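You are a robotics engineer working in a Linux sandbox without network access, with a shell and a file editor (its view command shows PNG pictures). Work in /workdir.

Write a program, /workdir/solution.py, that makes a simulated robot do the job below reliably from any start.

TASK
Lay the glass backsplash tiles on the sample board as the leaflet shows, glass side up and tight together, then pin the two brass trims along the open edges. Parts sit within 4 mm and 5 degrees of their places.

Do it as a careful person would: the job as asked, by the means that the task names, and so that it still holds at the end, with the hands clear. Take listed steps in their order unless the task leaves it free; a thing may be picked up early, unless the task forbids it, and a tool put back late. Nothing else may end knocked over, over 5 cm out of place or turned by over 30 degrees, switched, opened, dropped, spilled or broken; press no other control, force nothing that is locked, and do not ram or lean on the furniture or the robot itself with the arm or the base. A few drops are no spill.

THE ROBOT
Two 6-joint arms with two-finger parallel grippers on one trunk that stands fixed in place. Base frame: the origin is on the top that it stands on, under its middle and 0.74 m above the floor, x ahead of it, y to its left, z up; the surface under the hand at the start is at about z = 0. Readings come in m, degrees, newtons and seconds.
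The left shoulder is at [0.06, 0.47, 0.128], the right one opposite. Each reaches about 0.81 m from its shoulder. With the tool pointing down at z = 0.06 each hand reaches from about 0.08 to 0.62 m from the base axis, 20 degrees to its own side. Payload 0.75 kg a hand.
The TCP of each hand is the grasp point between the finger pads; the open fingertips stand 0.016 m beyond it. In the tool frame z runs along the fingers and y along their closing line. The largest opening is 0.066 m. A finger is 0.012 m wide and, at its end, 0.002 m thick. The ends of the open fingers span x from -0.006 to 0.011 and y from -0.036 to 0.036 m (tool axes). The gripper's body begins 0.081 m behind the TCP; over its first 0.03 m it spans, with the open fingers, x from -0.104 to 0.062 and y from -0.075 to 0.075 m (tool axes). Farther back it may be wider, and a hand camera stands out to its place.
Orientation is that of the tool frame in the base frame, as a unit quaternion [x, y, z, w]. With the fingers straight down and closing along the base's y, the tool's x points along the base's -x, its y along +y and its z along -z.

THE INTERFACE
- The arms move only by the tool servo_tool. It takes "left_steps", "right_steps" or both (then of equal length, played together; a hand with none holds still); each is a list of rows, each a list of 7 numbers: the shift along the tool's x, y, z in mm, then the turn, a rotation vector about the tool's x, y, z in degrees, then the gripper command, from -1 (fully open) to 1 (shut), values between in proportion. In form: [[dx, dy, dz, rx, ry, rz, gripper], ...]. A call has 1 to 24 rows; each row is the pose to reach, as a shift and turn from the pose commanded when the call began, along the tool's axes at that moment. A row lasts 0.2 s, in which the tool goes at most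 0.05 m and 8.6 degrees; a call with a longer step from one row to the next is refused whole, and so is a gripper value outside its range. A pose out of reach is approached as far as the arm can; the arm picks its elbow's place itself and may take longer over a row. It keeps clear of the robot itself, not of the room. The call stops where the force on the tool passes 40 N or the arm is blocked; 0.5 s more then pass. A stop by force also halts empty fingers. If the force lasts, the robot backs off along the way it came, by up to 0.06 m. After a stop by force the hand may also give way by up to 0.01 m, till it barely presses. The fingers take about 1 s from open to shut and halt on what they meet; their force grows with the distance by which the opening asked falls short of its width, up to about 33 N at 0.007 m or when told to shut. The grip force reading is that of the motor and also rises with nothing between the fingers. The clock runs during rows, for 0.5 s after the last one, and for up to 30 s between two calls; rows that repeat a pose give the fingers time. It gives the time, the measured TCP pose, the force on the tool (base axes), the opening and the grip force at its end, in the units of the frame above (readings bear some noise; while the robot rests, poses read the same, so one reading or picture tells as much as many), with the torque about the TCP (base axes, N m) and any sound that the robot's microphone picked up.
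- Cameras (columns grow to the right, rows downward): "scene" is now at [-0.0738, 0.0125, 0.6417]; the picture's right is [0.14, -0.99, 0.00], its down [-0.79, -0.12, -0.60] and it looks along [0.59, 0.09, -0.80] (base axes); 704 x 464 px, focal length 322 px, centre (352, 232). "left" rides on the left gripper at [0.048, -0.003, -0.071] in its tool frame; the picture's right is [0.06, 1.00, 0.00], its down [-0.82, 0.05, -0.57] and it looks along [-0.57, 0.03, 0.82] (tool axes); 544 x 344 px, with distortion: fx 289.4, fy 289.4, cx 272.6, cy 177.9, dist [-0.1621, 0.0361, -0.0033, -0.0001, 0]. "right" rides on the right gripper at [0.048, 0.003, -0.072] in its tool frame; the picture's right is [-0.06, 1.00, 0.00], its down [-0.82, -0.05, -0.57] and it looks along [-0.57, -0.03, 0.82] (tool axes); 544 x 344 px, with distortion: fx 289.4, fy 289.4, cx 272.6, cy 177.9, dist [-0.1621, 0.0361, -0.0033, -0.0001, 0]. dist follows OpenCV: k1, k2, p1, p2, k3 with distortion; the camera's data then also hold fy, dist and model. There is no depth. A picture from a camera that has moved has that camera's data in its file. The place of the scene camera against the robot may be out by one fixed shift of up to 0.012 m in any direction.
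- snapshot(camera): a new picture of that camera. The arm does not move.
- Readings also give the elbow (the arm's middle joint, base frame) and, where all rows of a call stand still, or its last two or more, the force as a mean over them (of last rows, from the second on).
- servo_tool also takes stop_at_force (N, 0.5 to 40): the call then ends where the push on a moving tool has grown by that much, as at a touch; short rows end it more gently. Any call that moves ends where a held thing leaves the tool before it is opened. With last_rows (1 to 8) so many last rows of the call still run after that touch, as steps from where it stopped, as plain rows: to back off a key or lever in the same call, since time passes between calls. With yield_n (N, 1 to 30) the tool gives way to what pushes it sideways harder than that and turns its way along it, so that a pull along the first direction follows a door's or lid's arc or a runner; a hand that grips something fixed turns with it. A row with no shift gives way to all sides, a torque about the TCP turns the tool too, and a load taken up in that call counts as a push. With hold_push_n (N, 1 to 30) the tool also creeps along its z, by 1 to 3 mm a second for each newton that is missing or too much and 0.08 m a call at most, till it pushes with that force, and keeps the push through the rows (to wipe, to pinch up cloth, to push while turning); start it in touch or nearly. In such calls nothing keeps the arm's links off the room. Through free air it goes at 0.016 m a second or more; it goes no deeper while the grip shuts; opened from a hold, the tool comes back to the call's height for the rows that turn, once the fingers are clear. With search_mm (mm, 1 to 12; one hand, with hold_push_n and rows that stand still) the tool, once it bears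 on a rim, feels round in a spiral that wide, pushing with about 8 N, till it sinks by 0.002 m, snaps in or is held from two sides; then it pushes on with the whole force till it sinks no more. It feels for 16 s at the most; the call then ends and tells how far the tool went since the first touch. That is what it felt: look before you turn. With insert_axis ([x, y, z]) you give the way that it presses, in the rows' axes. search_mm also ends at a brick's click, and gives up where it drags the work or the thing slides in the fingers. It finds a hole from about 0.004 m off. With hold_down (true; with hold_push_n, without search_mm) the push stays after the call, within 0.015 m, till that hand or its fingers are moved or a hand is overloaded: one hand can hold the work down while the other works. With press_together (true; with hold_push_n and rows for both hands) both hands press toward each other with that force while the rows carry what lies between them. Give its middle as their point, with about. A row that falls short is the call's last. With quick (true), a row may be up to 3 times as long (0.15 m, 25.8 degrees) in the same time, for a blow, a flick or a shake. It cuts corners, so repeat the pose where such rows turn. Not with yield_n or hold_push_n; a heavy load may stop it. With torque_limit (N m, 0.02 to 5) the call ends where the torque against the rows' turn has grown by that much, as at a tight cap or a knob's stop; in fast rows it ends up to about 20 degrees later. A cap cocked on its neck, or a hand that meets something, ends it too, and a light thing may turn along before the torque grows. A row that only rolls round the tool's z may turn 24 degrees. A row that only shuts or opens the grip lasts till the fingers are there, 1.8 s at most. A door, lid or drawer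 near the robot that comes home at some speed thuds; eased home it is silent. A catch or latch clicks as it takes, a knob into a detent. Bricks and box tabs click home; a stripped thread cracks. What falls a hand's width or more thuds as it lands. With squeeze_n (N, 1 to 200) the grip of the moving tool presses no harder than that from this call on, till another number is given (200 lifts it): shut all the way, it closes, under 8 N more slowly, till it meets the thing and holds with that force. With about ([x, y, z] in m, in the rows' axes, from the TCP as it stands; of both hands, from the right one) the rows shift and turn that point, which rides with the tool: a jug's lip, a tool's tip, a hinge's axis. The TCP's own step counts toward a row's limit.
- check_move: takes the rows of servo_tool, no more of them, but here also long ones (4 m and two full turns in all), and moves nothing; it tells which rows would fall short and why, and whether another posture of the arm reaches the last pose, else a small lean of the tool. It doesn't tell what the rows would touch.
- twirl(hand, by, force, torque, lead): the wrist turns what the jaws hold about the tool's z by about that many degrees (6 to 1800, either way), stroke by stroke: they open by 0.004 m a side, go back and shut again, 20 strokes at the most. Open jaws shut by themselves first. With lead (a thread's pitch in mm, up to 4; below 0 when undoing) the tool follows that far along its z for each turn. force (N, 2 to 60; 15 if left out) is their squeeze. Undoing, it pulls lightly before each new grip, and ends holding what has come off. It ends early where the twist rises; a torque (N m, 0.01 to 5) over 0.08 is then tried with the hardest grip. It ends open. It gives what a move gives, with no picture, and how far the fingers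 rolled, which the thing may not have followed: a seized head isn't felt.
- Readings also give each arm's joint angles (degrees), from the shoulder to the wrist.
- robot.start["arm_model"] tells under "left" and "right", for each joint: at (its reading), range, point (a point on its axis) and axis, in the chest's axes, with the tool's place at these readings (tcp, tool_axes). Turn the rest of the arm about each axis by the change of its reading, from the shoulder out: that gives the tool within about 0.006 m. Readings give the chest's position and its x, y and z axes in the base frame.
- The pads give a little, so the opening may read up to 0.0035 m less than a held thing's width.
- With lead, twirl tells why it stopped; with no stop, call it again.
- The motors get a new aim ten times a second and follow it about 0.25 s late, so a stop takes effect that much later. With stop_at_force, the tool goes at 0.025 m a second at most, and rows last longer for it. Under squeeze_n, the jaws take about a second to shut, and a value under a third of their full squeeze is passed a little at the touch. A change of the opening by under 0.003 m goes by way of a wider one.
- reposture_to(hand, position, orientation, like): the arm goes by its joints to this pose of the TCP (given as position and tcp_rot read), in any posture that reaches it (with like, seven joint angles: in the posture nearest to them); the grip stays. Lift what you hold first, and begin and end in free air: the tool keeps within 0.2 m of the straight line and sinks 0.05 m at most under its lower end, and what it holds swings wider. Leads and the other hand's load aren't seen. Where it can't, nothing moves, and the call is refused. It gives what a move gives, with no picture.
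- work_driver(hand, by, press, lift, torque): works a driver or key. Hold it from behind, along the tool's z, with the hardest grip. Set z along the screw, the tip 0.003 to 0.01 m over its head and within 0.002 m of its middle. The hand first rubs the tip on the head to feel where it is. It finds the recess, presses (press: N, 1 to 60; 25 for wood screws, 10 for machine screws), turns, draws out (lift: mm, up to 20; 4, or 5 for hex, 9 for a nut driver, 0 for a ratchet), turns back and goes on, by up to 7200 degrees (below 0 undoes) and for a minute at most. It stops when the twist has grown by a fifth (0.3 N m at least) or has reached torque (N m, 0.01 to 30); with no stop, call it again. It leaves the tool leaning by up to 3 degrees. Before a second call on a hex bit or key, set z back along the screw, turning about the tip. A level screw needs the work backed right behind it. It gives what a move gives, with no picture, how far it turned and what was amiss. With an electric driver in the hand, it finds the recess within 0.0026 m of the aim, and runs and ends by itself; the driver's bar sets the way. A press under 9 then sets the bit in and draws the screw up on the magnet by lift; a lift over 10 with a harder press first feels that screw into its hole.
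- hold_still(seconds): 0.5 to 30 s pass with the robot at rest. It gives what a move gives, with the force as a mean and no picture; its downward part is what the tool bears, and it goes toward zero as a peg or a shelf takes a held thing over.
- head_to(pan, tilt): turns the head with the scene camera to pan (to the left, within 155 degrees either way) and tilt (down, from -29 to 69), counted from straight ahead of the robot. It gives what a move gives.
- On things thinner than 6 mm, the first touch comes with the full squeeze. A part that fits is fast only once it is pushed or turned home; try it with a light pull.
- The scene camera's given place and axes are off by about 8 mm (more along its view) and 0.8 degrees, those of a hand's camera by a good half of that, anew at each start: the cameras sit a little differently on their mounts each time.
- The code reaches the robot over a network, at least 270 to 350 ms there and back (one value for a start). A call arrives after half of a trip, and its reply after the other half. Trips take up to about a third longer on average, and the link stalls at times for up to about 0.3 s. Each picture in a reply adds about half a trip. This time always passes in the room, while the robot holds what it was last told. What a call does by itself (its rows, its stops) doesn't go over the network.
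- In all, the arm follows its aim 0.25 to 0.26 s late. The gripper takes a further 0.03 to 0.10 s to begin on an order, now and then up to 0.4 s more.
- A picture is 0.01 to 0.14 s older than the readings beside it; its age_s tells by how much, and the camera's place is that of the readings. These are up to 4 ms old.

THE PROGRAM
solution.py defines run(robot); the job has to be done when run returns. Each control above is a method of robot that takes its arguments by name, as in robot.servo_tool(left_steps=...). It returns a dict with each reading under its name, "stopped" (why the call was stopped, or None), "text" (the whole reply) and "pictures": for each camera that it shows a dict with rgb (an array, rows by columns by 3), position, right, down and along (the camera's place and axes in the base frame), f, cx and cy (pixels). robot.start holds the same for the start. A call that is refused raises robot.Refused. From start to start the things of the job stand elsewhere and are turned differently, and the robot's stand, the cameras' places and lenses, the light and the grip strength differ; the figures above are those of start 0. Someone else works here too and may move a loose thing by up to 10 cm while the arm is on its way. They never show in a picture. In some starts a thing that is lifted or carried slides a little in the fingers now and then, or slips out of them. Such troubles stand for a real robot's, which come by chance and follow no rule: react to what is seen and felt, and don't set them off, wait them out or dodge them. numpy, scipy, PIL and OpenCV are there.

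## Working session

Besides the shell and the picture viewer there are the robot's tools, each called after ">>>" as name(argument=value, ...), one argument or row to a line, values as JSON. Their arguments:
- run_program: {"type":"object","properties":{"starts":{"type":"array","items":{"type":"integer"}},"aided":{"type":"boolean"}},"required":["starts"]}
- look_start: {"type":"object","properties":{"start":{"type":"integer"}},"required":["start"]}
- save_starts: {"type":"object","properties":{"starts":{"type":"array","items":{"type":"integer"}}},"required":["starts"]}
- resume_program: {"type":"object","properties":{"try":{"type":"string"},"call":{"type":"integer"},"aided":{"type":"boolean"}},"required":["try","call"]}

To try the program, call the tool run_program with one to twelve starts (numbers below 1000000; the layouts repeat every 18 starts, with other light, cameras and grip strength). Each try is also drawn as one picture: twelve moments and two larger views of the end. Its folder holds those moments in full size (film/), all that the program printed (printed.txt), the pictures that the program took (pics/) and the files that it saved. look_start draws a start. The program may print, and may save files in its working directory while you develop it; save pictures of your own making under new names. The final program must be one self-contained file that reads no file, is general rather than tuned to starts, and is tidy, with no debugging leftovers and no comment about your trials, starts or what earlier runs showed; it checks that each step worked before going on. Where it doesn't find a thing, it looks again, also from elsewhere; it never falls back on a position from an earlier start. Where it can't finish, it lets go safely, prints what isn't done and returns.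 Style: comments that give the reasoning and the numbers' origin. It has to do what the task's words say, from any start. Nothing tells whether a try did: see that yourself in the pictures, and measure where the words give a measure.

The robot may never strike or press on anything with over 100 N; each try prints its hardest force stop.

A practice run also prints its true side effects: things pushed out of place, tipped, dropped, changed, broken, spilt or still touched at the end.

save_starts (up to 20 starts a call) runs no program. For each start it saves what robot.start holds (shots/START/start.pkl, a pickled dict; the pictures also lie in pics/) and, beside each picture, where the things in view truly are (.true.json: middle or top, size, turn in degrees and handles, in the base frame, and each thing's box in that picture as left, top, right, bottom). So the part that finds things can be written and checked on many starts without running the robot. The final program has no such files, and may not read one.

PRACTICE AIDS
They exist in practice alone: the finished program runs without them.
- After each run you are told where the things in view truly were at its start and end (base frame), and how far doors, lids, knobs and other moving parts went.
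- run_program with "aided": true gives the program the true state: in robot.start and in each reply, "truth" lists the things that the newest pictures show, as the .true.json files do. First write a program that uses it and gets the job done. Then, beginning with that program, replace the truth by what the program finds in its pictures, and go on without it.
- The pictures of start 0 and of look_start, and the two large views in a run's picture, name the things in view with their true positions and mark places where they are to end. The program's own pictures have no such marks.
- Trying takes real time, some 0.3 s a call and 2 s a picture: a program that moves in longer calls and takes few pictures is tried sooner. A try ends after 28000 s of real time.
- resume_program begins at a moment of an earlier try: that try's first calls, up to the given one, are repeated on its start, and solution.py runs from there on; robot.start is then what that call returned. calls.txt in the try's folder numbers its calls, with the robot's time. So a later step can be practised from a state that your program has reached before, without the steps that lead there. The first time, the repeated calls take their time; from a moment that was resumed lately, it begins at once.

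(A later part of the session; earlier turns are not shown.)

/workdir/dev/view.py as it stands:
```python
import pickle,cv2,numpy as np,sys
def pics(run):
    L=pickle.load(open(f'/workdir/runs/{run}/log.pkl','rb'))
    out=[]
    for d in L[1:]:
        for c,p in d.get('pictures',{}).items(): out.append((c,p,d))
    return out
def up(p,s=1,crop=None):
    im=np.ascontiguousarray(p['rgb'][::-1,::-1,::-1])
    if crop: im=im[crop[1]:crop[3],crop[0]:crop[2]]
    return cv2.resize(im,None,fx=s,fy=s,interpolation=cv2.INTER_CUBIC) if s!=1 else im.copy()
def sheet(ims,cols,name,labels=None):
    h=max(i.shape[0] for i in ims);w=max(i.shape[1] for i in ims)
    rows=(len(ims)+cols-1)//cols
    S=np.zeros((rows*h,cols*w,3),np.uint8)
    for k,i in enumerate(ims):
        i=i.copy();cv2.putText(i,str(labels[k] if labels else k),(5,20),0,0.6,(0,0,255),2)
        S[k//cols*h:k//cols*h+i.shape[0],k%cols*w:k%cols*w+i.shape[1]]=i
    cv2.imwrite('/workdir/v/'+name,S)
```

```bash
cd /workdir && cat src/p8_trim.py src/p9_run.py src/debug.py; cat build.sh; ls src dev
```

```text
# ---------------------------------------------------------------------------
# Pinning the trims
# ---------------------------------------------------------------------------

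# In a trim's slot, x points to its stop and y to the tiles. It is stood on its pins short of both.
STAND_OFF = np.array([-12 * MM, -4.5 * MM, PIN_LENGTH])
# Fingers this far apart, with their tips this high over the board, keep a
# standing trim upright within 5 degrees, let it fall freely, and clear the tiles.
CAGE_GAP, CAGE_HEIGHT = 12.7 * MM, 11 * MM
# Sweeps across the holes: how far the hand goes to the side and how hard it ends pushing (N).
SWEEPS = [(2.5 * MM, 2.0), (-2 * MM, -1.2), (2.5 * MM, 3.0), (-1 * MM, -0.5)]
LIGHT_SQUEEZE, FULL_SQUEEZE, PRESS_FORCE = 3, 200, 6.0
CREEP_STEP = 1.2 * MM
PIN_SIGN = 28  # grey levels; a bar without pins on that side gives up to about 20
SEATED = 3 * MM


class Trimmer(Tiler):

    def views_across(self, pose, height, leans):
        """Vantages on a trim from the side, from where both of its ends show."""
        for skew in (0, 15, 35):
            yield from self.views(pose[:3, 3], height, heading(pose) + np.array([90 - skew, 90 + skew, skew - 90, -skew - 90]) * DEG, leans)

    def examine(self, glimpse):
        """Finds out which trim was glimpsed, just where it lies, and which way its pins point."""
        if glimpse.kind not in TRIM_KINDS:
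            return super().examine(glimpse)
        self.loose.remove(glimpse)
        pose, best = level(glimpse.pose), None
        for attempt in range(4):
            views = list(itertools.islice(self.views_across(pose, 0.135 + 0.01 * attempt, (0, 15, -15)), 2))
            if not views or (best and best[0].support > 0.92):
                break
            picture = self.look(*views[attempt % len(views)])
            middle, length, ended = trace_bar(picture, pose)
            if length < 0.1:
                if attempt > 0:
                    break
                continue
            measured = ended and measure_trim(picture, middle, length)
            if measured and not self.is_fixed(picture, measured[0], measured[1].pose):
                kind, fit = measured
                middle = fit.pose
                if best is None or fit.support > best[0].support:
                    best = fit, kind, picture
            pose = level(middle)
        if best:
            fit, kind, picture = best
            signs = pin_signs(picture, kind, fit.pose)
            roll = turn(0, (signs.argmax() + 1) * math.pi / 2 * (signs.max() > PIN_SIGN))
            part = Part(kind, fit.pose @ roll, spread(3, 1.5), picture.hand, rank=(True, 2.0))
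            part.examined = True
            self.loose = [other for other in self.loose if not other.overlaps(part) and not (other.kind == kind and other.examined)] + [part]

    def find(self, kind):
        """A trim also has to stand on its pins."""
        for _ in range(3):
            super().find(kind)
            if not self.stock(kind) or self.stock(kind)[0].pose[2, 2] > 0.7:
                return
            self.turn_over(self.stock(kind)[0])
        raise Trouble(f"the {kind.name} won't stand on its pins")

    def turn_over(self, part):
        """Passes a trim from hand to hand, and stands it on its pins on the board."""
        cost, giver, first, taker, second, meeting = plan_handover(self.room, self.arms, part, self.obstacles(part))
        if cost == math.inf:
            raise Trouble(f"the hands can't turn the {part.kind.name} over")
        if not self.pick(giver, part, first):
            return
        self.go(giver, meeting @ inverse(giver.load.hold))
        giver.load.follow(giver.picture())
        # Each hand is unsure of its place by some millimetres, so the second one goes by its own pictures.
        held = Part(part.kind, giver.hand @ giver.load.hold, spread(4, 1.5))
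        taker.opening = part.kind.size[1] + FINGER_PLAYS[0]
        try:
            for back in (60 * MM, 20 * MM):
                self.go(taker, held.pose @ shift(z=back) @ second, alone=False)
                if not held.follow(taker.picture(), part_shape(part.kind), PART_SLACK):
                    raise Trouble(f"the {taker.side} hand doesn't see the {part.kind.name} held out to it")
            taker.move((held.pose @ second, CAREFUL_STEP))
            taker.reach(held.pose @ second, 2 * MM)
            hand = taker.hand
            taker.move(0.0, pressing=True)
            taker.load = Load(held, hand)
            if not taker.holding:
                taker.load = None
                raise Trouble(f"the {taker.side} hand missed the {part.kind.name}")
            giver.load = None
        finally:
            empty = taker if giver.load else giver
            empty.move(max(part.kind.size[1:]) + FINGER_PLAYS[0], (empty.hand @ shift(z=-HOVER), CAREFUL_STEP))
        self.put_aside(taker)

    def insert(self, slot):
        """Gets a trim's pins into their holes, which leave less play (0.6 mm) than the hand's error.

        Standing on its pins, the trim is slid against its stop, which sets it lengthwise.
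        Then loose fingers sweep it sideways, and its own weight drops each pin in as it passes.
        """
        arm, place = self.fetch(slot.kind, slot.place)
        grip = inverse(slot.place) @ place
        standing = slot.place @ shift(*STAND_OFF) @ grip
        self.hover(arm, standing)
        self.lower(arm, standing)
        grip = grip @ inverse(arm.load.hold)
        grip[2, 3] = CAGE_HEIGHT - slot.kind.size[2] / 2 + TIP_HALF_WIDTH * abs(grip[2, 0])
        part = self.release(arm)

        def at(x, y):
            return self.board.pose @ slot.place @ shift(x, y) @ grip

        def cage(x, y, **options):
            arm.move(CAGE_GAP, (at(x, y), SLIDE_STEP), **options)
            arm.reach(at(x, y), 1.5 * MM)

        cage(*STAND_OFF[:2])
        # The lightly shut fingers slip along the trim once it has met its stop.
        along = 6 * MM
        try:
            arm.move(0.0, (at(along, STAND_OFF[1]), SLIDE_STEP), pressing=True, squeeze_n=LIGHT_SQUEEZE)
        finally:
            arm.move(CAGE_GAP, pressing=True, squeeze_n=FULL_SQUEEZE)
        self.follow_board(arm, arm.picture())
        cage(along, STAND_OFF[1])
        for aside, force in SWEEPS:
            # Drifting on toward the stop keeps the trim against it.
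            along += 2 * MM
            arm.move((at(along, aside), CREEP_STEP), force=(self.board.pose @ slot.place)[:3, 1] * force)
        arm.move((at(along, 0), CREEP_STEP))
        arm.move(slot.kind.size[1] + FINGER_PLAYS[1], (above(at(along, 0)), CAREFUL_STEP))
        self.loose.remove(part)
        self.laid.append(slot)

    def seat_error(self, slot):
        """How far the worse end of a trim lies from its place; infinite if it isn't seen there, pins down.

        In a slanting view from the side, an end that stands 9 mm high looks far out of line.
        """
        others = [other for other in self.laid if other is not slot]
        for attempt in range(2):
            for arm, hand in itertools.islice(self.views_across(self.board.pose @ slot.place, 0.12, (15, 28)), 2):
                picture = self.look(arm, hand)
                if self.board.follow(picture, board_shape(others), BOARD_SLACK, self.covers() + [(slot_box(slot), self.board.pose)]):
                    place = self.board.pose @ slot.place
                    fit = refit(picture, laid_shape(slot, others), place, spread(1, 1, 1, 2, 0.4, 0.4), spread(3, 3, 5, 2, 3, 2))
                    if fit and pin_signs(picture, slot.kind, fit.pose)[1] < PIN_SIGN:
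                        return np.linalg.norm(apply(fit.pose, pin_feet(slot.kind) * (1, 0, 0)) - apply(place, pin_feet(slot.kind) * (1, 0, 0)), axis=1).max()
            if attempt == 0:
                self.locate_board()
        return math.inf

    def press(self, slot):
        """Presses a trim home with the shut fingertips."""
        tops = [slot.place @ turned @ shift(z=TRIM_GRIP) @ grip_pose(slot.kind, lean) for turned in same_looks(slot.kind) for lean in LEANS]
        ways = self.room.ranked([Way(3 * top[2, 0] ** 2 + self.effort(arm, self.board.pose @ top), arm, [self.board.pose @ top], top)
                                 for arm in self.arms for top in tops], 1)
        if not ways:
            raise Trouble(f"no hand reaches the {slot.kind.name}")
        _, arm, _, top = ways[0]
        self.approach(arm, top)
        hand = self.board.pose @ top
        arm.move(2 * MM, shift(z=12 * MM) @ hand)
        arm.move((hand, SLIDE_STEP), force=np.array([0, 0, -PRESS_FORCE]))
        arm.move((above(hand), CAREFUL_STEP))

    def pin(self, slot):
        if self.is_open(slot):
            self.insert(slot)
        # A trim that still stands on its pins would topple under the press, so look first.
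        if self.seat_error(slot) < 1.5 * SEATED:
            self.press(slot)
            if self.seat_error(slot) < SEATED:
                return
        self.laid = [other for other in self.laid if other is not slot]
        self.loose.append(Part(slot.kind, self.board.pose @ slot.place, spread(5, 3), astray=True))
        raise Trouble(f"the {slot.kind.name} doesn't sit in its holes")


# ---------------------------------------------------------------------------
# The job
# ---------------------------------------------------------------------------

class Job(Trimmer):

    def empty_hands(self):
        """Sets down what a hand still holds. Returns what was lost from one, as (kind, place)."""
        lost = []
        for arm in sorted(self.arms, key=lambda arm: arm.holding):
            if arm.holding:
                self.put_aside(arm)
            elif arm.load:
                lost.append((arm.load.kind, arm.hand[:3, 3]))
                opening, arm.load = arm.load.width + FINGER_PLAYS[0], None
                arm.move(opening)
        return lost

    def insist(self, step, *arguments):
        """Tries a step till it works, six times at the most. After a trouble, first finds what went astray."""
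        missing = []
        for attempt in range(6):
            try:
                missing += self.empty_hands()
                while missing:
                    self.look_for(*missing.pop())
                return step(*arguments)
            except Trouble as trouble:
                print(f"Trouble: {trouble}")
                if attempt == 5:
                    raise
                if isinstance(trouble, Missing):
                    missing.append((trouble.kind, trouble.place))

    def work(self):
        self.insist(self.calibrate)
        self.insist(self.survey)
        for row in ROWS:
            for slot in row:
                self.insist(self.tile, slot, slot is row[-1])
        for slot in TRIMS:
            self.insist(self.pin, slot)

    def finish(self):
        """Leaves the hands empty and clear of the work, as far as each of these steps succeeds."""
        self.deadline = math.inf
        for step in [self.empty_hands] * 2 + [functools.partial(self.park, arm) for arm in self.arms] * 2:
            try:
                step()
            except Trouble as trouble:
                print(f"Trouble: {trouble}")


def run(robot):
    job = Job(robot)
    try:
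        job.work()
    except (Trouble, OutOfTime) as trouble:
        print(f"Stopped, because {trouble}. Not in place:", ", ".join(slot.kind.name for slot in job.open_slots()) or "nothing")
    job.finish()


# ---- development hooks (not in the final program) ----
import pickle as _pk, time as _tm, traceback as _tb, os as _os, glob as _gl
LOG = dict(pics=[], fits=[], calls=[], notes=[], saves=[])
_U = np.array([1e3] * 3 + [1 / DEG] * 3)
np.set_printoptions(precision=1, suppress=True, linewidth=200)
_T = dict(t=0.0, n=0)
_FN = _tb.extract_stack()[-1].filename
def _where():
    return '>'.join(f.name for f in _tb.extract_stack()[:-2] if f.name[0] not in '_<' and f.name not in ('run', 'work', 'insist', 'call') and f.filename == _FN)
MAX_CALLS, MAX_CPU = 1500, 1000
class _Spy:
    def __init__(s, r): s._r = r; s.start = r.start; s.Refused = r.Refused
    def __getattr__(s, name):
        f = getattr(s._r, name)
        def call(**k):
            _T['own'] = _T.get('own', 0) + 1
            if _T['own'] > MAX_CALLS or _tm.process_time() > MAX_CPU: raise RuntimeError('watchdog')
            r = f(**k); _T['n'] += 1
            _T['t'] = r.get('time_s', _T['t'])
            if r.get('truth'): _T['truth'] = r['truth']
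            LOG['calls'].append(dict(n=_T['n'], name=name, args=k, where=_where(), reply={a: b for a, b in r.items() if a not in ('pictures', 'truth')}))
            if r.get('stopped'): note('[stopped: %s]' % r['stopped'][:160])
            return r
        return call
_pic0 = Arm.picture
def _pic(self):
    p = _pic0(self); p.index = len(LOG['pics'])
    d = dict(p.data); d['rgb'] = cv2.imencode('.png', d['rgb'])[1]
    j = _T.get('job')
    LOG['pics'].append(dict(data=d, mount=self.mount, hand=p.hand, gap=p.gap, side=self.side, n=_T['n'], t=_T['t'], where=_where(), offsets=self.offsets.copy(), cast=self.cast, truth=_T.get('truth'),
        laid=len(j.laid) if j else 0, board=j and j.board and j.board.pose, hold=self.load and self.load.hold))
    return p
Arm.picture = _pic
_fit0 = fit_shape
def fit_shape(picture, shape, guess, covariance, covers=()):
    f = _fit0(picture, shape, guess, covariance, covers)
    try: px = Outline(picture, shape, f.pose, covers).pixels.astype(np.float16)
    except Exception: px = np.zeros((0, 2))
    LOG['fits'].append(dict(pic=getattr(picture, 'index', -1), where=_where(), guess=guess, prior=covariance, fit=tuple(f), px=px, camera=picture.camera,
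        boxes=[tuple(b) for b in shape.boxes], plain=[tuple(b) for b in shape.plain], edges=[tuple(e) for e in shape.fixed_edges], covers=[(tuple(b), p) for b, p in covers]))
    return f
def note(*a):
    LOG['notes'].append('%d t=%.0f p%d ' % (_T['n'], _T['t'], len(LOG['pics']) - 1) + ' '.join(str(x) for x in a))
_print = print
def print(*a, **k): note('PRINT', *a); _print('t=%.0f' % _T['t'], *[str(x)[:170] for x in a], **k)
def _wrap(cls, name, after):
    f = getattr(cls, name, None)
    if f is None: return
    def _w(self, *a, **k):
        r = f(self, *a, **k)
        try: x = after(self, r, *a, **k)
        except Exception as e: x = ('hook failed', e)
        if x is not None: note(name, *x)
        return r
    _w.__name__ = name; setattr(cls, name, _w)
def _stock(j): return [' | '.join('%s%s %s' % (p.kind.name[:11], '' if p.rank[0] else '?', np.round(p.pose[:3, 3] * 1e3).astype(int)) for p in j.loose)]
def _plain(j):
    return dict(arms=[dict(offsets=a.offsets, mount=a.mount, cast=a.cast, command=a.command, command_known=a.command_known, opening=a.opening,
                           load=a.load and dict(kind=a.load.kind.name, hold=a.load.hold, width=a.load.width)) for a in j.arms], leaflet=j.room.leaflet, wall=j.room.left_wall, parked=set(j.parked),
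                board=dict(j.board.__dict__), laid=[i for i, s in enumerate(sum(ROWS, []) + TRIMS) if any(s is o for o in j.laid)],
                loose=[{**p.__dict__, 'kind': p.kind.name, 'votes': dict(p.votes)} for p in j.loose], n=_T['n'], t=_T['t'])
def _save(j, tag):
    LOG['saves'].append({**_plain(j), 'tag': tag}); return ['SAVE', tag]
def _restore(j, s):
    K = {k.name: k for k in TILE_KINDS + TRIM_KINDS}
    for a, d in zip(j.arms, s['arms']):
        a.__dict__.update(d)
        if d['load']:
            a.load = Load.__new__(Load); a.load.__dict__.update(d['load']); a.load.kind = K[d['load']['kind']]
            a.load.part = Part(a.load.kind, a.hand @ a.load.hold, LEFT_OVER); a.load.taken_at = a.hand; a.load.part.votes = {a.load.kind.colour: 1.0}
    j.room.leaflet, j.parked = s['leaflet'], set(s['parked']); j.room.left_wall = s.get('wall', 0.63); j.board = Thing(None, None); j.board.__dict__.update(s['board'])
    j.laid = [(sum(ROWS, []) + TRIMS)[i] for i in s['laid']]
    for d in s['loose']:
        p = Part(K[d['kind']], d['pose'], d['covariance']); p.__dict__.update({**d, 'kind': p.kind}); j.loose.append(p)
    _T['n'], _T['t'] = s['n'], s['t']
_wrap(Job, 'calibrate', lambda j, r: [np.r_[j.arms[0].offsets, j.arms[1].offsets] / DEG, to_step(j.board.pose) * _U])
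_wrap(Job, 'survey', lambda j, r: ['wall %.3f' % j.room.left_wall] + _stock(j))
_wrap(Job, 'look_for', lambda j, r, *a: _stock(j))
_wrap(Job, 'locate_board', lambda j, r: [to_step(j.board.pose) * _U])
_wrap(Job, 'follow_board', lambda j, r, *a: None if r else ['FAILED'])
_wrap(Load, 'follow', lambda l, r, *a: None if r else ['in hand FAILED'])
_wrap(Job, 'pick', lambda j, r, a, p, g: [r, a.side, p.kind.name, np.round(p.pose[:3, 3] * 1e3), 'lean %.0f gap %.1f' % (math.atan2(g[0, 2], -g[2, 2]) / DEG, a.gap * 1e3)])
_wrap(Job, 'lower', lambda j, r, a, p: [to_step(inverse(p) @ inverse(j.board.pose) @ a.hand @ a.load.hold) * _U])
_wrap(Job, 'set_down', lambda j, r, a, p: [to_step(p) * _U])
_wrap(Job, 'push', lambda j, r, s, d, g: [s.kind.name, d, g * 1e3])
_wrap(Job, 'slide_in', lambda j, r, s: [s.kind.name] if r else None)
_wrap(Job, 'inspect', lambda j, r, s, *a: [s.kind.name, None if r is None else r * _U])
_wrap(Job, 'examine', lambda j, r, g: [g.kind.name[:5], np.round(g.pose[:3, 3] * 1e3), '->', *['%s %s up %.0f' % (p.kind.name[:5], to_step(level(p.pose)) * _U, p.pose[2, 2]) for p in j.loose if p.kind in TRIM_KINDS and p.examined]])
_wrap(Job, 'seat_error', lambda j, r, s: [s.kind.name[:5], '%.1f' % (r * 1e3), _truth(j, s)])
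_wrap(Job, 'press', lambda j, r, s: [])
_wrap(Job, 'turn_over', lambda j, r, s: _save(j, 'turned'))
_signs0 = pin_signs
def pin_signs(*a):
    r = _signs0(*a); note('pin signs', r); return r
_plan0 = plan_handover
def plan_handover(*a):
    h = _plan0(*a)
    if h.giver: note('handover %.1f' % h.cost, h.giver.side, np.arcsin([h.first[0, 2], h.second[0, 2]]) / DEG, h.meeting[:3, 3] * 1e3, h.giver.solve(h.meeting @ h.first) / DEG, h.taker.solve(h.meeting @ h.second) / DEG)
    return h
_wrap(Job, 'insist', lambda j, r, step, *a: _save(j, step.__name__ + ' ' + (a[0].kind.name if a else '')))
_init0 = Job.__init__
def _init(self, robot):
    _init0(self, robot); _T['job'] = self
    if robot.start.get('time_s', 0) > 5:
        # resumed: take the state that an earlier try saved at this very moment
        for f in sorted(_gl.glob('/workdir/runs/*/saves.pkl'), reverse=True):
            for s in _pk.load(open(f, 'rb'))[::-1]:
                if abs(s['t'] - robot.start['time_s']) < 0.04 * s['t'] + 5 and np.allclose(s['at'], robot.start['left_position'] + robot.start['right_position'], atol=0.0025):
                    _restore(self, s); self.calibrate = self.survey = lambda: None; _print('restored', f, s['tag']); return
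        raise RuntimeError('no saved state at %s' % robot.start['time_s'])
Job.__init__ = _init
_save0 = _save
def _save(j, tag):
    r = _save0(j, tag); c = [c['reply'] for c in LOG['calls'] if 'left_position' in c['reply']]
    if c: LOG['saves'][-1]['at'] = list(c[-1]['left_position']) + list(c[-1]['right_position'])
    else: LOG['saves'].pop()
    return r
_run = run
def run(robot):
    try: _run(_Spy(robot))
    except Exception: _print(_tb.format_exc()[-1200:])
    finally:
        _print('calls', _T['n'], 'pics', len(LOG['pics']), 'sim s', _T['t'], 'cpu', round(_tm.process_time()))
        _pk.dump(LOG, open('log.pkl', 'wb')); _pk.dump(LOG['saves'], open('saves.pkl', 'wb')); open('notes.txt', 'w').write('\n'.join(LOG['notes']) + '\n')
_play0 = Arm.play
def _play(self, rows, **o):
    before = self.joints - self.offsets; r = _play0(self, rows, **o)
    q = [backward(self.side, p @ TCP_TO_HAND) for p, _ in rows]
    LOG.setdefault('plays', []).append(dict(n=_T['n'], side=self.side, where=_where(), before=before, rows=q, after=self.joints - self.offsets, stopped=r, load=bool(self.load), command=self.command, reading=self.reading))
    return r
_play.__name__ = '_play'; Arm.play = _play
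def _truth(j, slot):
    T = {t['name']: t for t in _T.get('truth', [])}
    t, b = T.get(slot.kind.name), T.get('sample board')
    if not t or not b: return ''
    B = shift(*b['centre'][:2], BOARD_TOP) @ turn(2, b['yaw'] * DEG)
    r = inverse(B @ slot.place) @ shift(*t['centre']) @ turn(2, t['yaw'] * DEG)
    return 'TRUE %s z%.0f y%.0f t%s B%s' % (r[:2, 3] * 1e3, t['centre'][2] * 1e3 - 23, (heading(r) / DEG + 90) % 180 - 90, t['tilt'], [round(v * 1e3) for v in b['centre'][:2]])
#!/bin/bash
# build.sh [extra files...]: concatenates the parts into solution.py
cd /workdir; cat src/p?_*.py "$@" > solution.py; python3 -m py_compile solution.py && wc -l solution.py
dev:
an1.py
an2.py
an3.py
an4.py
an5.py
an6.py
an7.py
an8.py
bg.py
boardfit.pkl
e1.py
e2.py
e3.py
e4.py
e5.py
e6.py
e7.py
ed.py
ehead.py
explib.py
feas.py
final.py
fingerfit.pkl
jm.py
jm2.py
jm3.py
kin0.py
lay.py
lint.py
mkset.py
mosaic.py
moved.py
nearfit.py
nearfit2.py
nearfit3.py
nearfit4.py
plot.py
pushes.py
show.py
stiff.py
stops.py
t.py
tb1.py
tcol.py
tcol2.py
tfollow.py
thand.py
tilegeo.py
tp1.py
tplan.py
tplan2.py
tscan.py
tseat.py
ttrim.py
view.py
vis0.py
wall.py
x_exam.py
x_near.py
x_near2.py
x_probe.py
x_stiff.py
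x_trim1.py
zoom.py

src:
debug.py
p1_geometry.py
p2_vision.py
p3_arm.py
p4_things.py
p5_plan.py
p6_bench.py
p7_job.py
p8_trim.py
p9_run.py
```

View /workdir/v/a.png

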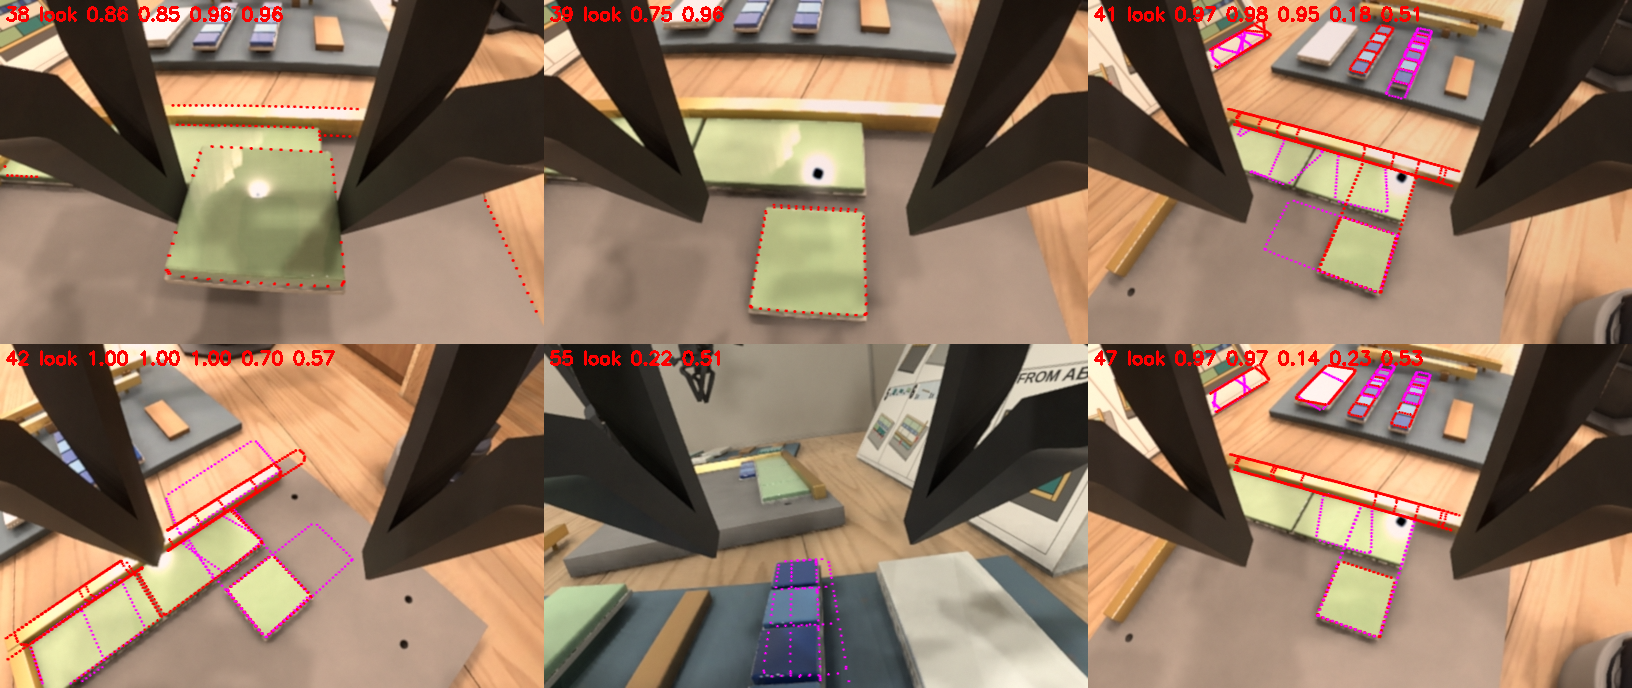

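```bash
cd /workdir && grep -n -B6 -A8 "no longer" runs/024_start14/notes.txt | cut -c1-220; echo; grep -n -B5 -A6 "no longer" runs/024_start52/notes.txt | cut -c1-420; cat dev/show.py dev/t.py
```

```text
15-109 t=296 p34 push green tile [0. 1. 0.] [  0. -14.   0.]
16-111 t=298 p35 inspect green tile [ 0.5 -0.   0.2 -0.   0.   0. ]
17-111 t=298 p35 insist SAVE tile green tile
18-203 t=360 p37 pick True left green half tile [472. 340.  27.] lean 8 gap 48.4
19-207 t=371 p38 lower [ 2.1  2.   1.1  0.5 -0.4 -0.1]
20-208 t=375 p38 set_down [40. 15.  4. -0.  0. 90.]
21:255 t=393 p39 PRINT Trouble: the green half tile is no longer at [0.2 0.  0. ]
22-257 t=396 p40 locate_board [ 253.9   63.3   19.6    0.     0.1 -166. ]
23-267 t=433 p44 look_for teal half t? [552 335  24] | green tile [557 455  28] | white half  [390 341  27] | white tile [397 462  28] | teal tile [317 465  28] | white tile [ 422 -188   27] | short brass? [ 400 -357    
24-273 t=452 p47 examine green [221.  35.  21.] ->
25-322 t=492 p49 pick True right green half tile [222.  37.  24.] lean 16 gap 48.4
26-326 t=503 p50 lower [ 0.6  0.9  1.   0.2 -0.3 -0. ]
27-344 t=529 p51 push green half tile [0. 1. 0.] [  0. -14.   0.]
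28-346 t=531 p52 inspect green half tile [ 0.8  0.1 -0.1 -0.   0.   0.7]
29-369 t=552 p53 push green half tile [-1.  0.  0.] [ 3. -0. -0.]

31-179 t=430 p51 push blue mosaic strip [0. 1. 0.] [  0. -14.   0.]
32-181 t=432 p52 inspect blue mosaic strip [ 2.6 11.7  0.2  0.   0.1 -0.3]
33-187 t=448 p53 push blue mosaic strip [-1.  0.  0.] [ 2.6 -0.  -0. ]
34-189 t=450 p54 inspect blue mosaic strip [ 0.9 -0.  -0.3  0.   0.1  0.1]
35-189 t=450 p54 insist SAVE tile blue mosaic strip
36:192 t=459 p55 PRINT Trouble: the blue mosaic strip is no longer at [ 0.4 -0.1  0. ]
37-194 t=463 p56 locate_board [350.6 158.5  20.9   0.    0.2 -85.7]
38-198 t=475 p58 look_for white half  [262 424  32] | teal half t [422 399  28] | short brass? [ 246 -257   32] | short brass? [ 252 -240   -4] | white tile [284 542  30] | teal tile [204 552  35] | green tile? [ 306 -122   25] | blue mosaic [ 425 -144   25] | white tile [ 491 -153   27]
39-205 t=493 p60 pick True right blue mosaic strip [ 427. -146.   28.] lean 30 gap 24.0
40-208 t=500 p61 lower [ 1.1  0.2  0.   0.1 -0.2 -0. ]
41-218 t=528 p62 push blue mosaic strip [0. 1. 0.] [  0. -14.   0.]
42-220 t=529 p63 inspect blue mosaic strip [ 0.4 -0.1  0.3  0.   0.   0.1]
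# show.py RUN i,j,k|a:b|RUN2/i [cols] [scale] [nodots]: pictures of a dev run with the last fits drawn
import sys,pickle,cv2,numpy as np,glob
sys.path.insert(0,'/workdir/dev')
from view import sheet
def load(r): return pickle.load(open(sorted(glob.glob('/workdir/runs/*'+r))[-1]+'/log.pkl','rb'))
L=load(sys.argv[1]);idx=[]
for part in sys.argv[2].split(','):
    if '/' in part: r,part=part.split('/');L=load(r)
    if ':' in part: a,b=part.split(':');idx+=[(L,i) for i in range(int(a),min(int(b),len(L['pics'])))]
    else: idx.append((L,int(part)))
cols=int(sys.argv[3]) if len(sys.argv)>3 else 3;s=float(sys.argv[4]) if len(sys.argv)>4 else 1
ims=[];labs=[]
for L,i in idx:
    p=L['pics'][i];im=np.ascontiguousarray(cv2.imdecode(p['data']['rgb'],1)[::-1,::-1,::-1]);H,W=im.shape[:2]
    if s!=1: im=cv2.resize(im,None,fx=s,fy=s,interpolation=cv2.INTER_CUBIC if s>1 else cv2.INTER_AREA)
    F=[f for f in L['fits'] if f['pic']==i%len(L['pics'])]
    if len(sys.argv)<=5:
        for f in F:
            if f['fit'][2]<0.5 and len(F)>6: continue
            for u in f['px'].astype(float): cv2.circle(im,tuple(np.round(((np.array([W,H])-1-u+.5)*s-.5)*16).astype(int)),int(10*max(s,1)**.5),(0,0,255) if f['fit'][2]>.72 else (255,0,255),-1,cv2.LINE_AA,4)
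    ims.append(im);labs.append('%d %s %s'%(i,p['where'].split('>')[-1][:14],' '.join('%.2f'%f['fit'][2] for f in F[:5])))
sheet(ims,cols,'a.png',labs)
# common test imports: the real sources + loaders
import glob,pickle,json,time,sys,os
for f in sorted(glob.glob('/workdir/src/p?_*.py')): exec(compile(open(f).read(),f,'exec'))
sys.path.insert(0,'/workdir/dev')
from view import sheet
np.set_printoptions(precision=2,suppress=True,linewidth=200)
U=np.array([1e3]*3+[1/DEG]*3)
def old(run):
    L=pickle.load(open(f'/workdir/runs/{run}/log.pkl','rb'));out=[];last=L[0];th={};hist=[]
    for d in L:
        if 'left_position' in d: last=d;hist.append(d)
        for t in d.get('truth',[]) or []:
            key=t['name']
            if key.endswith('tile') or 'strip' in key: key=key+str(t['centre'])
            th[key]=t
        for c,p in d.get('pictures',{}).items():
            if c!='scene': out.append(dict(h=c,p=p,r=last,th=dict(th),tag=d['tag'],hist=list(hist[-6:])))
    return out
def readhand(h,p): return frame(np.array([p['right'],p['down'],p['along']]).T,p['position'])@inverse(given_mount(h))
def upim(pic,s=1):
    im=np.ascontiguousarray(pic.data['rgb'][::-1,::-1,::-1]);return cv2.resize(im,None,fx=s,fy=s,interpolation=cv2.INTER_CUBIC) if s!=1 else im
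def dots(im,pic,shape,pose,col=(0,0,255),s=1,covers=()):
    o=Outline(pic,shape,pose,covers)
    for u in o.pixels: cv2.circle(im,tuple(np.round(((pic.size-1-u+.5)*s-.5)*16).astype(int)),12 if s==1 else 20,col,-1,cv2.LINE_AA,4)
    return im
def classim(pic):
    cols=dict(grey=(128,128,128),wood=(40,80,130),tray=(110,70,30),green=(0,255,0),teal=(200,200,0),blue=(255,0,0),white=(255,255,255),yellow=(0,230,255))
    im=sum(pic.colours[k][...,None]*np.array(c) for k,c in cols.items())*pic.free[...,None]
    return np.ascontiguousarray(np.clip(im,0,255).astype(np.uint8)[::-1,::-1])
def truepose(t,z=None): return shift(*t['centre'][:2],t['centre'][2] if z is None else z)@turn(2,t['yaw']*DEG)
def findmount(h,p,gap):
    mount=given_mount(h);pic=Picture(p,mount,np.eye(4),gap);pic.free[4:-4,4:-4]=1
    cov=adjoint(mount)@spread(4,4,5.5,.3,.3,.3)@adjoint(mount).T
    f=fit_shape(pic,finger_shape(gap),np.eye(4),cov);return inverse(f.pose)@mount,f
def newlog(run): return pickle.load(open(sorted(glob.glob('/workdir/runs/*'+run))[-1]+'/log.pkl','rb'))
def getpic(L,i,cast=None):
    p=L['pics'][i];d=dict(p['data']);d['rgb']=cv2.imdecode(d['rgb'],1);pic=Picture(d,p['mount'],p['hand'],p['gap'],p.get('cast') if cast is None else cast);pic.index=i;return pic
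def bundle(items,build,p0,names,iters=4,prior=3.0):
    "items: [pic,pose,covers]; build(params mm)->Shape with a fixed edge layout"
    p=np.array(p0,float)
    for it in range(iters):
        A=np.eye(len(p))/prior**2;b=-(p-p0)/prior**2;rs=[]
        for item in items:
            pic,pose,covers=item;sh=build(p);f=fit_shape(pic,sh,pose,spread(2,1),covers);item[1]=f.pose
            if f.support<.7: continue
            o=Outline(pic,sh,f.pose,covers);st,off=o.strengths(4);best=(st*np.exp(-.5*(off/1.5)**2)).argmax(1);i=np.arange(len(best));st,miss=st[i,best],off[i,best]
            w=st/(1+(miss/.7)**2)**2/.35**2*np.minimum(1,4/np.bincount(o.which)[o.which]);J=[]
            for k in range(len(p)):
                q=p.copy();q[k]+=.002;o2=Outline(pic,build(q),f.pose,covers)
                J.append(np.sum((o2.pixels-o.pixels)*o.outward,1)/.002 if len(o2.pixels)==len(o.pixels) else 0*miss)
            J=np.array(J).T;J[np.abs(J)>20]=0;J=np.c_[J,np.ones(len(J))][:,:len(p)];S=o.slopes;N=np.linalg.inv(S.T@(S*w[:,None])+np.linalg.inv(spread(5,2)));K=J.T@(S*w[:,None])
            A+=J.T@(J*w[:,None])-K@N@K.T;b+=J.T@(w*miss)-K@N@(S.T@(w*miss));rs.append(f.support)
        p+=np.linalg.solve(A,b);print(it,len(rs),'support %.3f'%np.mean(rs))
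    print(' '.join('%s=%.2f(%.2f)'%x for x in zip(names,p,np.sqrt(np.diag(np.linalg.inv(A))))));return p
```

```bash
cd /workdir && grep -n -B2 -A3 "slipped" runs/02[24]_start*/notes.txt | cut -c1-260 | sed 's#runs/##; s#/notes.txt##' | head -80; cat dev/ed.py; cat dev/x_probe.py; cat dev/final.py
```

```text
def sub(f,a,b):
    s=open('/workdir/src/'+f.removesuffix('.py')+'.py').read()
    assert s.count(a)==1,(f,s.count(a),a[:70])
    open('/workdir/src/'+f.removesuffix('.py')+'.py','w').write(s.replace(a,b))
def between(f,a,b,new):
    "replaces from the start of a up to (not including) b; b=None: to the end"
    s=open('/workdir/src/'+f.removesuffix('.py')+'.py').read()
    assert s.count(a)==1,(f,s.count(a),a[:70])
    i=s.index(a);j=len(s) if b is None else s.index(b,i+1)
    open('/workdir/src/'+f.removesuffix('.py')+'.py','w').write(s[:i]+new+s[j:])
PROBE = True
MAX_CALLS = 300
def _work(self):
    for slot in TRIMS: self.insist(self.pin, slot)
Job.work = _work
# final.py RUN...: last true pose of each part against its slot (aided runs)
exec(open('/workdir/dev/t.py').read())
slots=sum(ROWS,[])+TRIMS
for r in sorted(sum([glob.glob('/workdir/runs/%s*'%a) for a in sys.argv[1:]],[])):
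    L=pickle.load(open(r+'/log.pkl','rb'));err={}
    for p in L['pics'][::-1]:
        T=p['truth'] or [];b=[t for t in T if t['name']=='sample board']
        if not b: continue
        B=shift(*b[0]['centre'][:2],BOARD_TOP)@turn(2,b[0]['yaw']*DEG)
        for i,s in enumerate(slots):
            c=[(np.linalg.norm((inverse(B@s.place)@truepose(t))[:3,3]),t) for t in T if t['name']==s.kind.name]
            if i not in err and c and min(x[0] for x in c)<0.03:
                d,t=min(c,key=lambda x:x[0]);q=inverse(B@s.place)@truepose(t);err[i]=(d*1e3,abs((heading(q)/DEG+45)%90-45),t.get('tilt',0))
    print(r[-12:],len(err),' '.join('%.1f'%err[i][0] if i in err else '--' for i in range(13)),'| max turn %.0f'%max(e[1] for e in err.values()),'tilt',max(e[2] for e in err.values()))
```

```bash
cd /workdir && grep -n "Trouble" runs/02[24]_start*/notes.txt | cut -c1-200 | sed 's#runs/##; s#/notes.txt##' | grep -E "start(3|11|39|53):" | head -40; grep -B3 -A8 -m1 Trouble runs/024_start53/notes.txt | cut -c1-300
```

```text
022_start11:7:63 t=171 p26 PRINT Trouble: the left arm stopped in row 9 (left hand): the held thing left the tool; the commanded pose is now the measured one
022_start11:20:112 t=289 p38 PRINT Trouble: the left arm stopped in row 12 (left hand): the held thing left the tool; the commanded pose is now the measured one
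022_start11:97:438 t=1076 p112 PRINT Trouble: the short brass trim doesn't sit in its holes
022_start3:13:87 t=227 p31 PRINT Trouble: the left arm stopped in row 10 (left hand): the held thing left the tool; the commanded pose is now the measured one
022_start3:30:158 t=396 p49 PRINT Trouble: the right arm stopped in row 8 (right hand): the held thing left the tool; the commanded pose is now the measured one
022_start3:38:275 t=752 p97 PRINT Trouble: no blue mosaic strip was found
022_start3:39:357 t=1020 p135 PRINT Trouble: no blue mosaic strip was found
022_start3:40:439 t=1288 p173 PRINT Trouble: no blue mosaic strip was found
022_start3:41:521 t=1551 p211 PRINT Trouble: no blue mosaic strip was found
022_start3:42:603 t=1816 p249 PRINT Trouble: no blue mosaic strip was found
022_start3:43:685 t=2069 p287 PRINT Trouble: no blue mosaic strip was found
024_start39:7:64 t=170 p26 PRINT Trouble: the left arm stopped in row 8 (left hand): the held thing left the tool; the commanded pose is now the measured one
024_start39:39:293 t=859 p106 PRINT Trouble: no blue mosaic strip was found
024_start39:41:382 t=1175 p147 PRINT Trouble: no blue mosaic strip was found
024_start39:95:824 t=2076 p238 PRINT Trouble: the short brass trim doesn't sit in its holes
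024_start39:110:869 t=2187 p250 PRINT Trouble: the long brass trim is no longer at [ 0.3 -0.4  0. ]
024_start39:115:882 t=2220 p256 PRINT Trouble: the long brass trim is no longer at [ 0.3 -0.4  0. ]
024_start39:120:897 t=2282 p263 PRINT Trouble: the long brass trim is no longer at [ 0.3 -0.4  0. ]
024_start39:125:909 t=2326 p269 PRINT Trouble: the long brass trim is no longer at [ 0.3 -0.4  0. ]
024_start39:130:925 t=2377 p276 PRINT Trouble: the long brass trim is no longer at [ 0.3 -0.4  0. ]
024_start53:8:69 t=185 p28 PRINT Trouble: the left arm stopped in row 15 (left hand): the held thing left the tool; the commanded pose is now the measured one
024_start53:92:520 t=1085 p119 PRINT Trouble: the left arm stopped in row 8 (left hand): the held thing left the tool; the commanded pose is now the measured one
60 t=161 p26 insist SAVE survey 
68 t=181 p28 pick True left green tile [463. 485.  25.] lean 0 gap 48.8
69 t=185 p28 [stopped: stopped in row 15 (left hand): the held thing left the tool; the commanded pose is now the measured one]
69 t=185 p28 PRINT Trouble: the left arm stopped in row 15 (left hand): the held thing left the tool; the commanded pose is now the measured one
72 t=189 p29 locate_board [306.   59.2  20.5  -0.1   0.  -17. ]
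74 t=192 p30 look_for white tile? [569 244  38] | green tile [543 478  26] | teal half t? [538 355  17] | green half  [452 365  33] | white half  [372 374  28] | white tile [384 494  27] | teal tile? [307 502  22] | blue mosaic [ 393 -244   25] | green half ? [ 273 -251   34] | blue mosaic? [ 341 -2
81 t=209 p32 pick True left green tile [286. 217.  15.] lean 0 gap 48.9
85 t=218 p33 lower [ 1.2 -1.3  0.7 -0.1 -0.4 -0.3]
94 t=241 p34 push green tile [0. 1. 0.] [  0. -14.   0.]
96 t=243 p35 inspect green tile [ 0.6  0.7  0.1 -0.   0.  -0.2]
96 t=243 p35 insist SAVE tile green tile
103 t=258 p37 pick True left green tile [543. 478.  25.] lean 0 gap 48.8
```

```bash
cd /workdir && export OMP_NUM_THREADS=1 && sed -n 28,38p runs/022_start3/notes.txt | cut -c1-250; grep -i -A16 "truly" runs/022_start3/*.txt | head -5; ls runs/022_start3 | head; python3 dev/show.py 022_start3 50:54 2 1.5 nodots
```

```text
157 t=393 p49 pick True right blue mosaic strip [ 376. -202.   28.] lean 30 gap 23.4
158 t=396 p49 [stopped: stopped in row 8 (right hand): the held thing left the tool; the commanded pose is now the measured one]
158 t=396 p49 PRINT Trouble: the right arm stopped in row 8 (right hand): the held thing left the tool; the commanded pose is now the measured one
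161 t=401 p50 locate_board [ 319.    76.2   20.1    0.1   -0.2 -165.9]
170 t=438 p54 look_for long brass ? [618 316  31] | white half  [292 320  33] | long brass  [ 341 -413    7] | short brass? [633 347  27] | white tile [298 439  31] | teal tile [217 441  29] | teal half t [453 311  27] | green tile? [417  30  23] | g
178 t=460 p56 pick True right blue mosaic strip [ 431. -208.   28.] lean 30 gap 23.6
182 t=472 p57 lower [ 2.1  0.4  0.3 -0.1 -0.4 -0.1]
192 t=500 p58 push blue mosaic strip [0. 1. 0.] [  0. -14.   0.]
194 t=502 p59 inspect blue mosaic strip [-0.2 -0.2 -0.3 -0.  -0.1 -0. ]
194 t=502 p59 insist SAVE tile blue mosaic strip
275 t=752 p97 PRINT Trouble: no blue mosaic strip was found
calls.txt
film
film.png
log.pkl
notes.txt
pics
printed.txt
saves.pkl
solution.py
```

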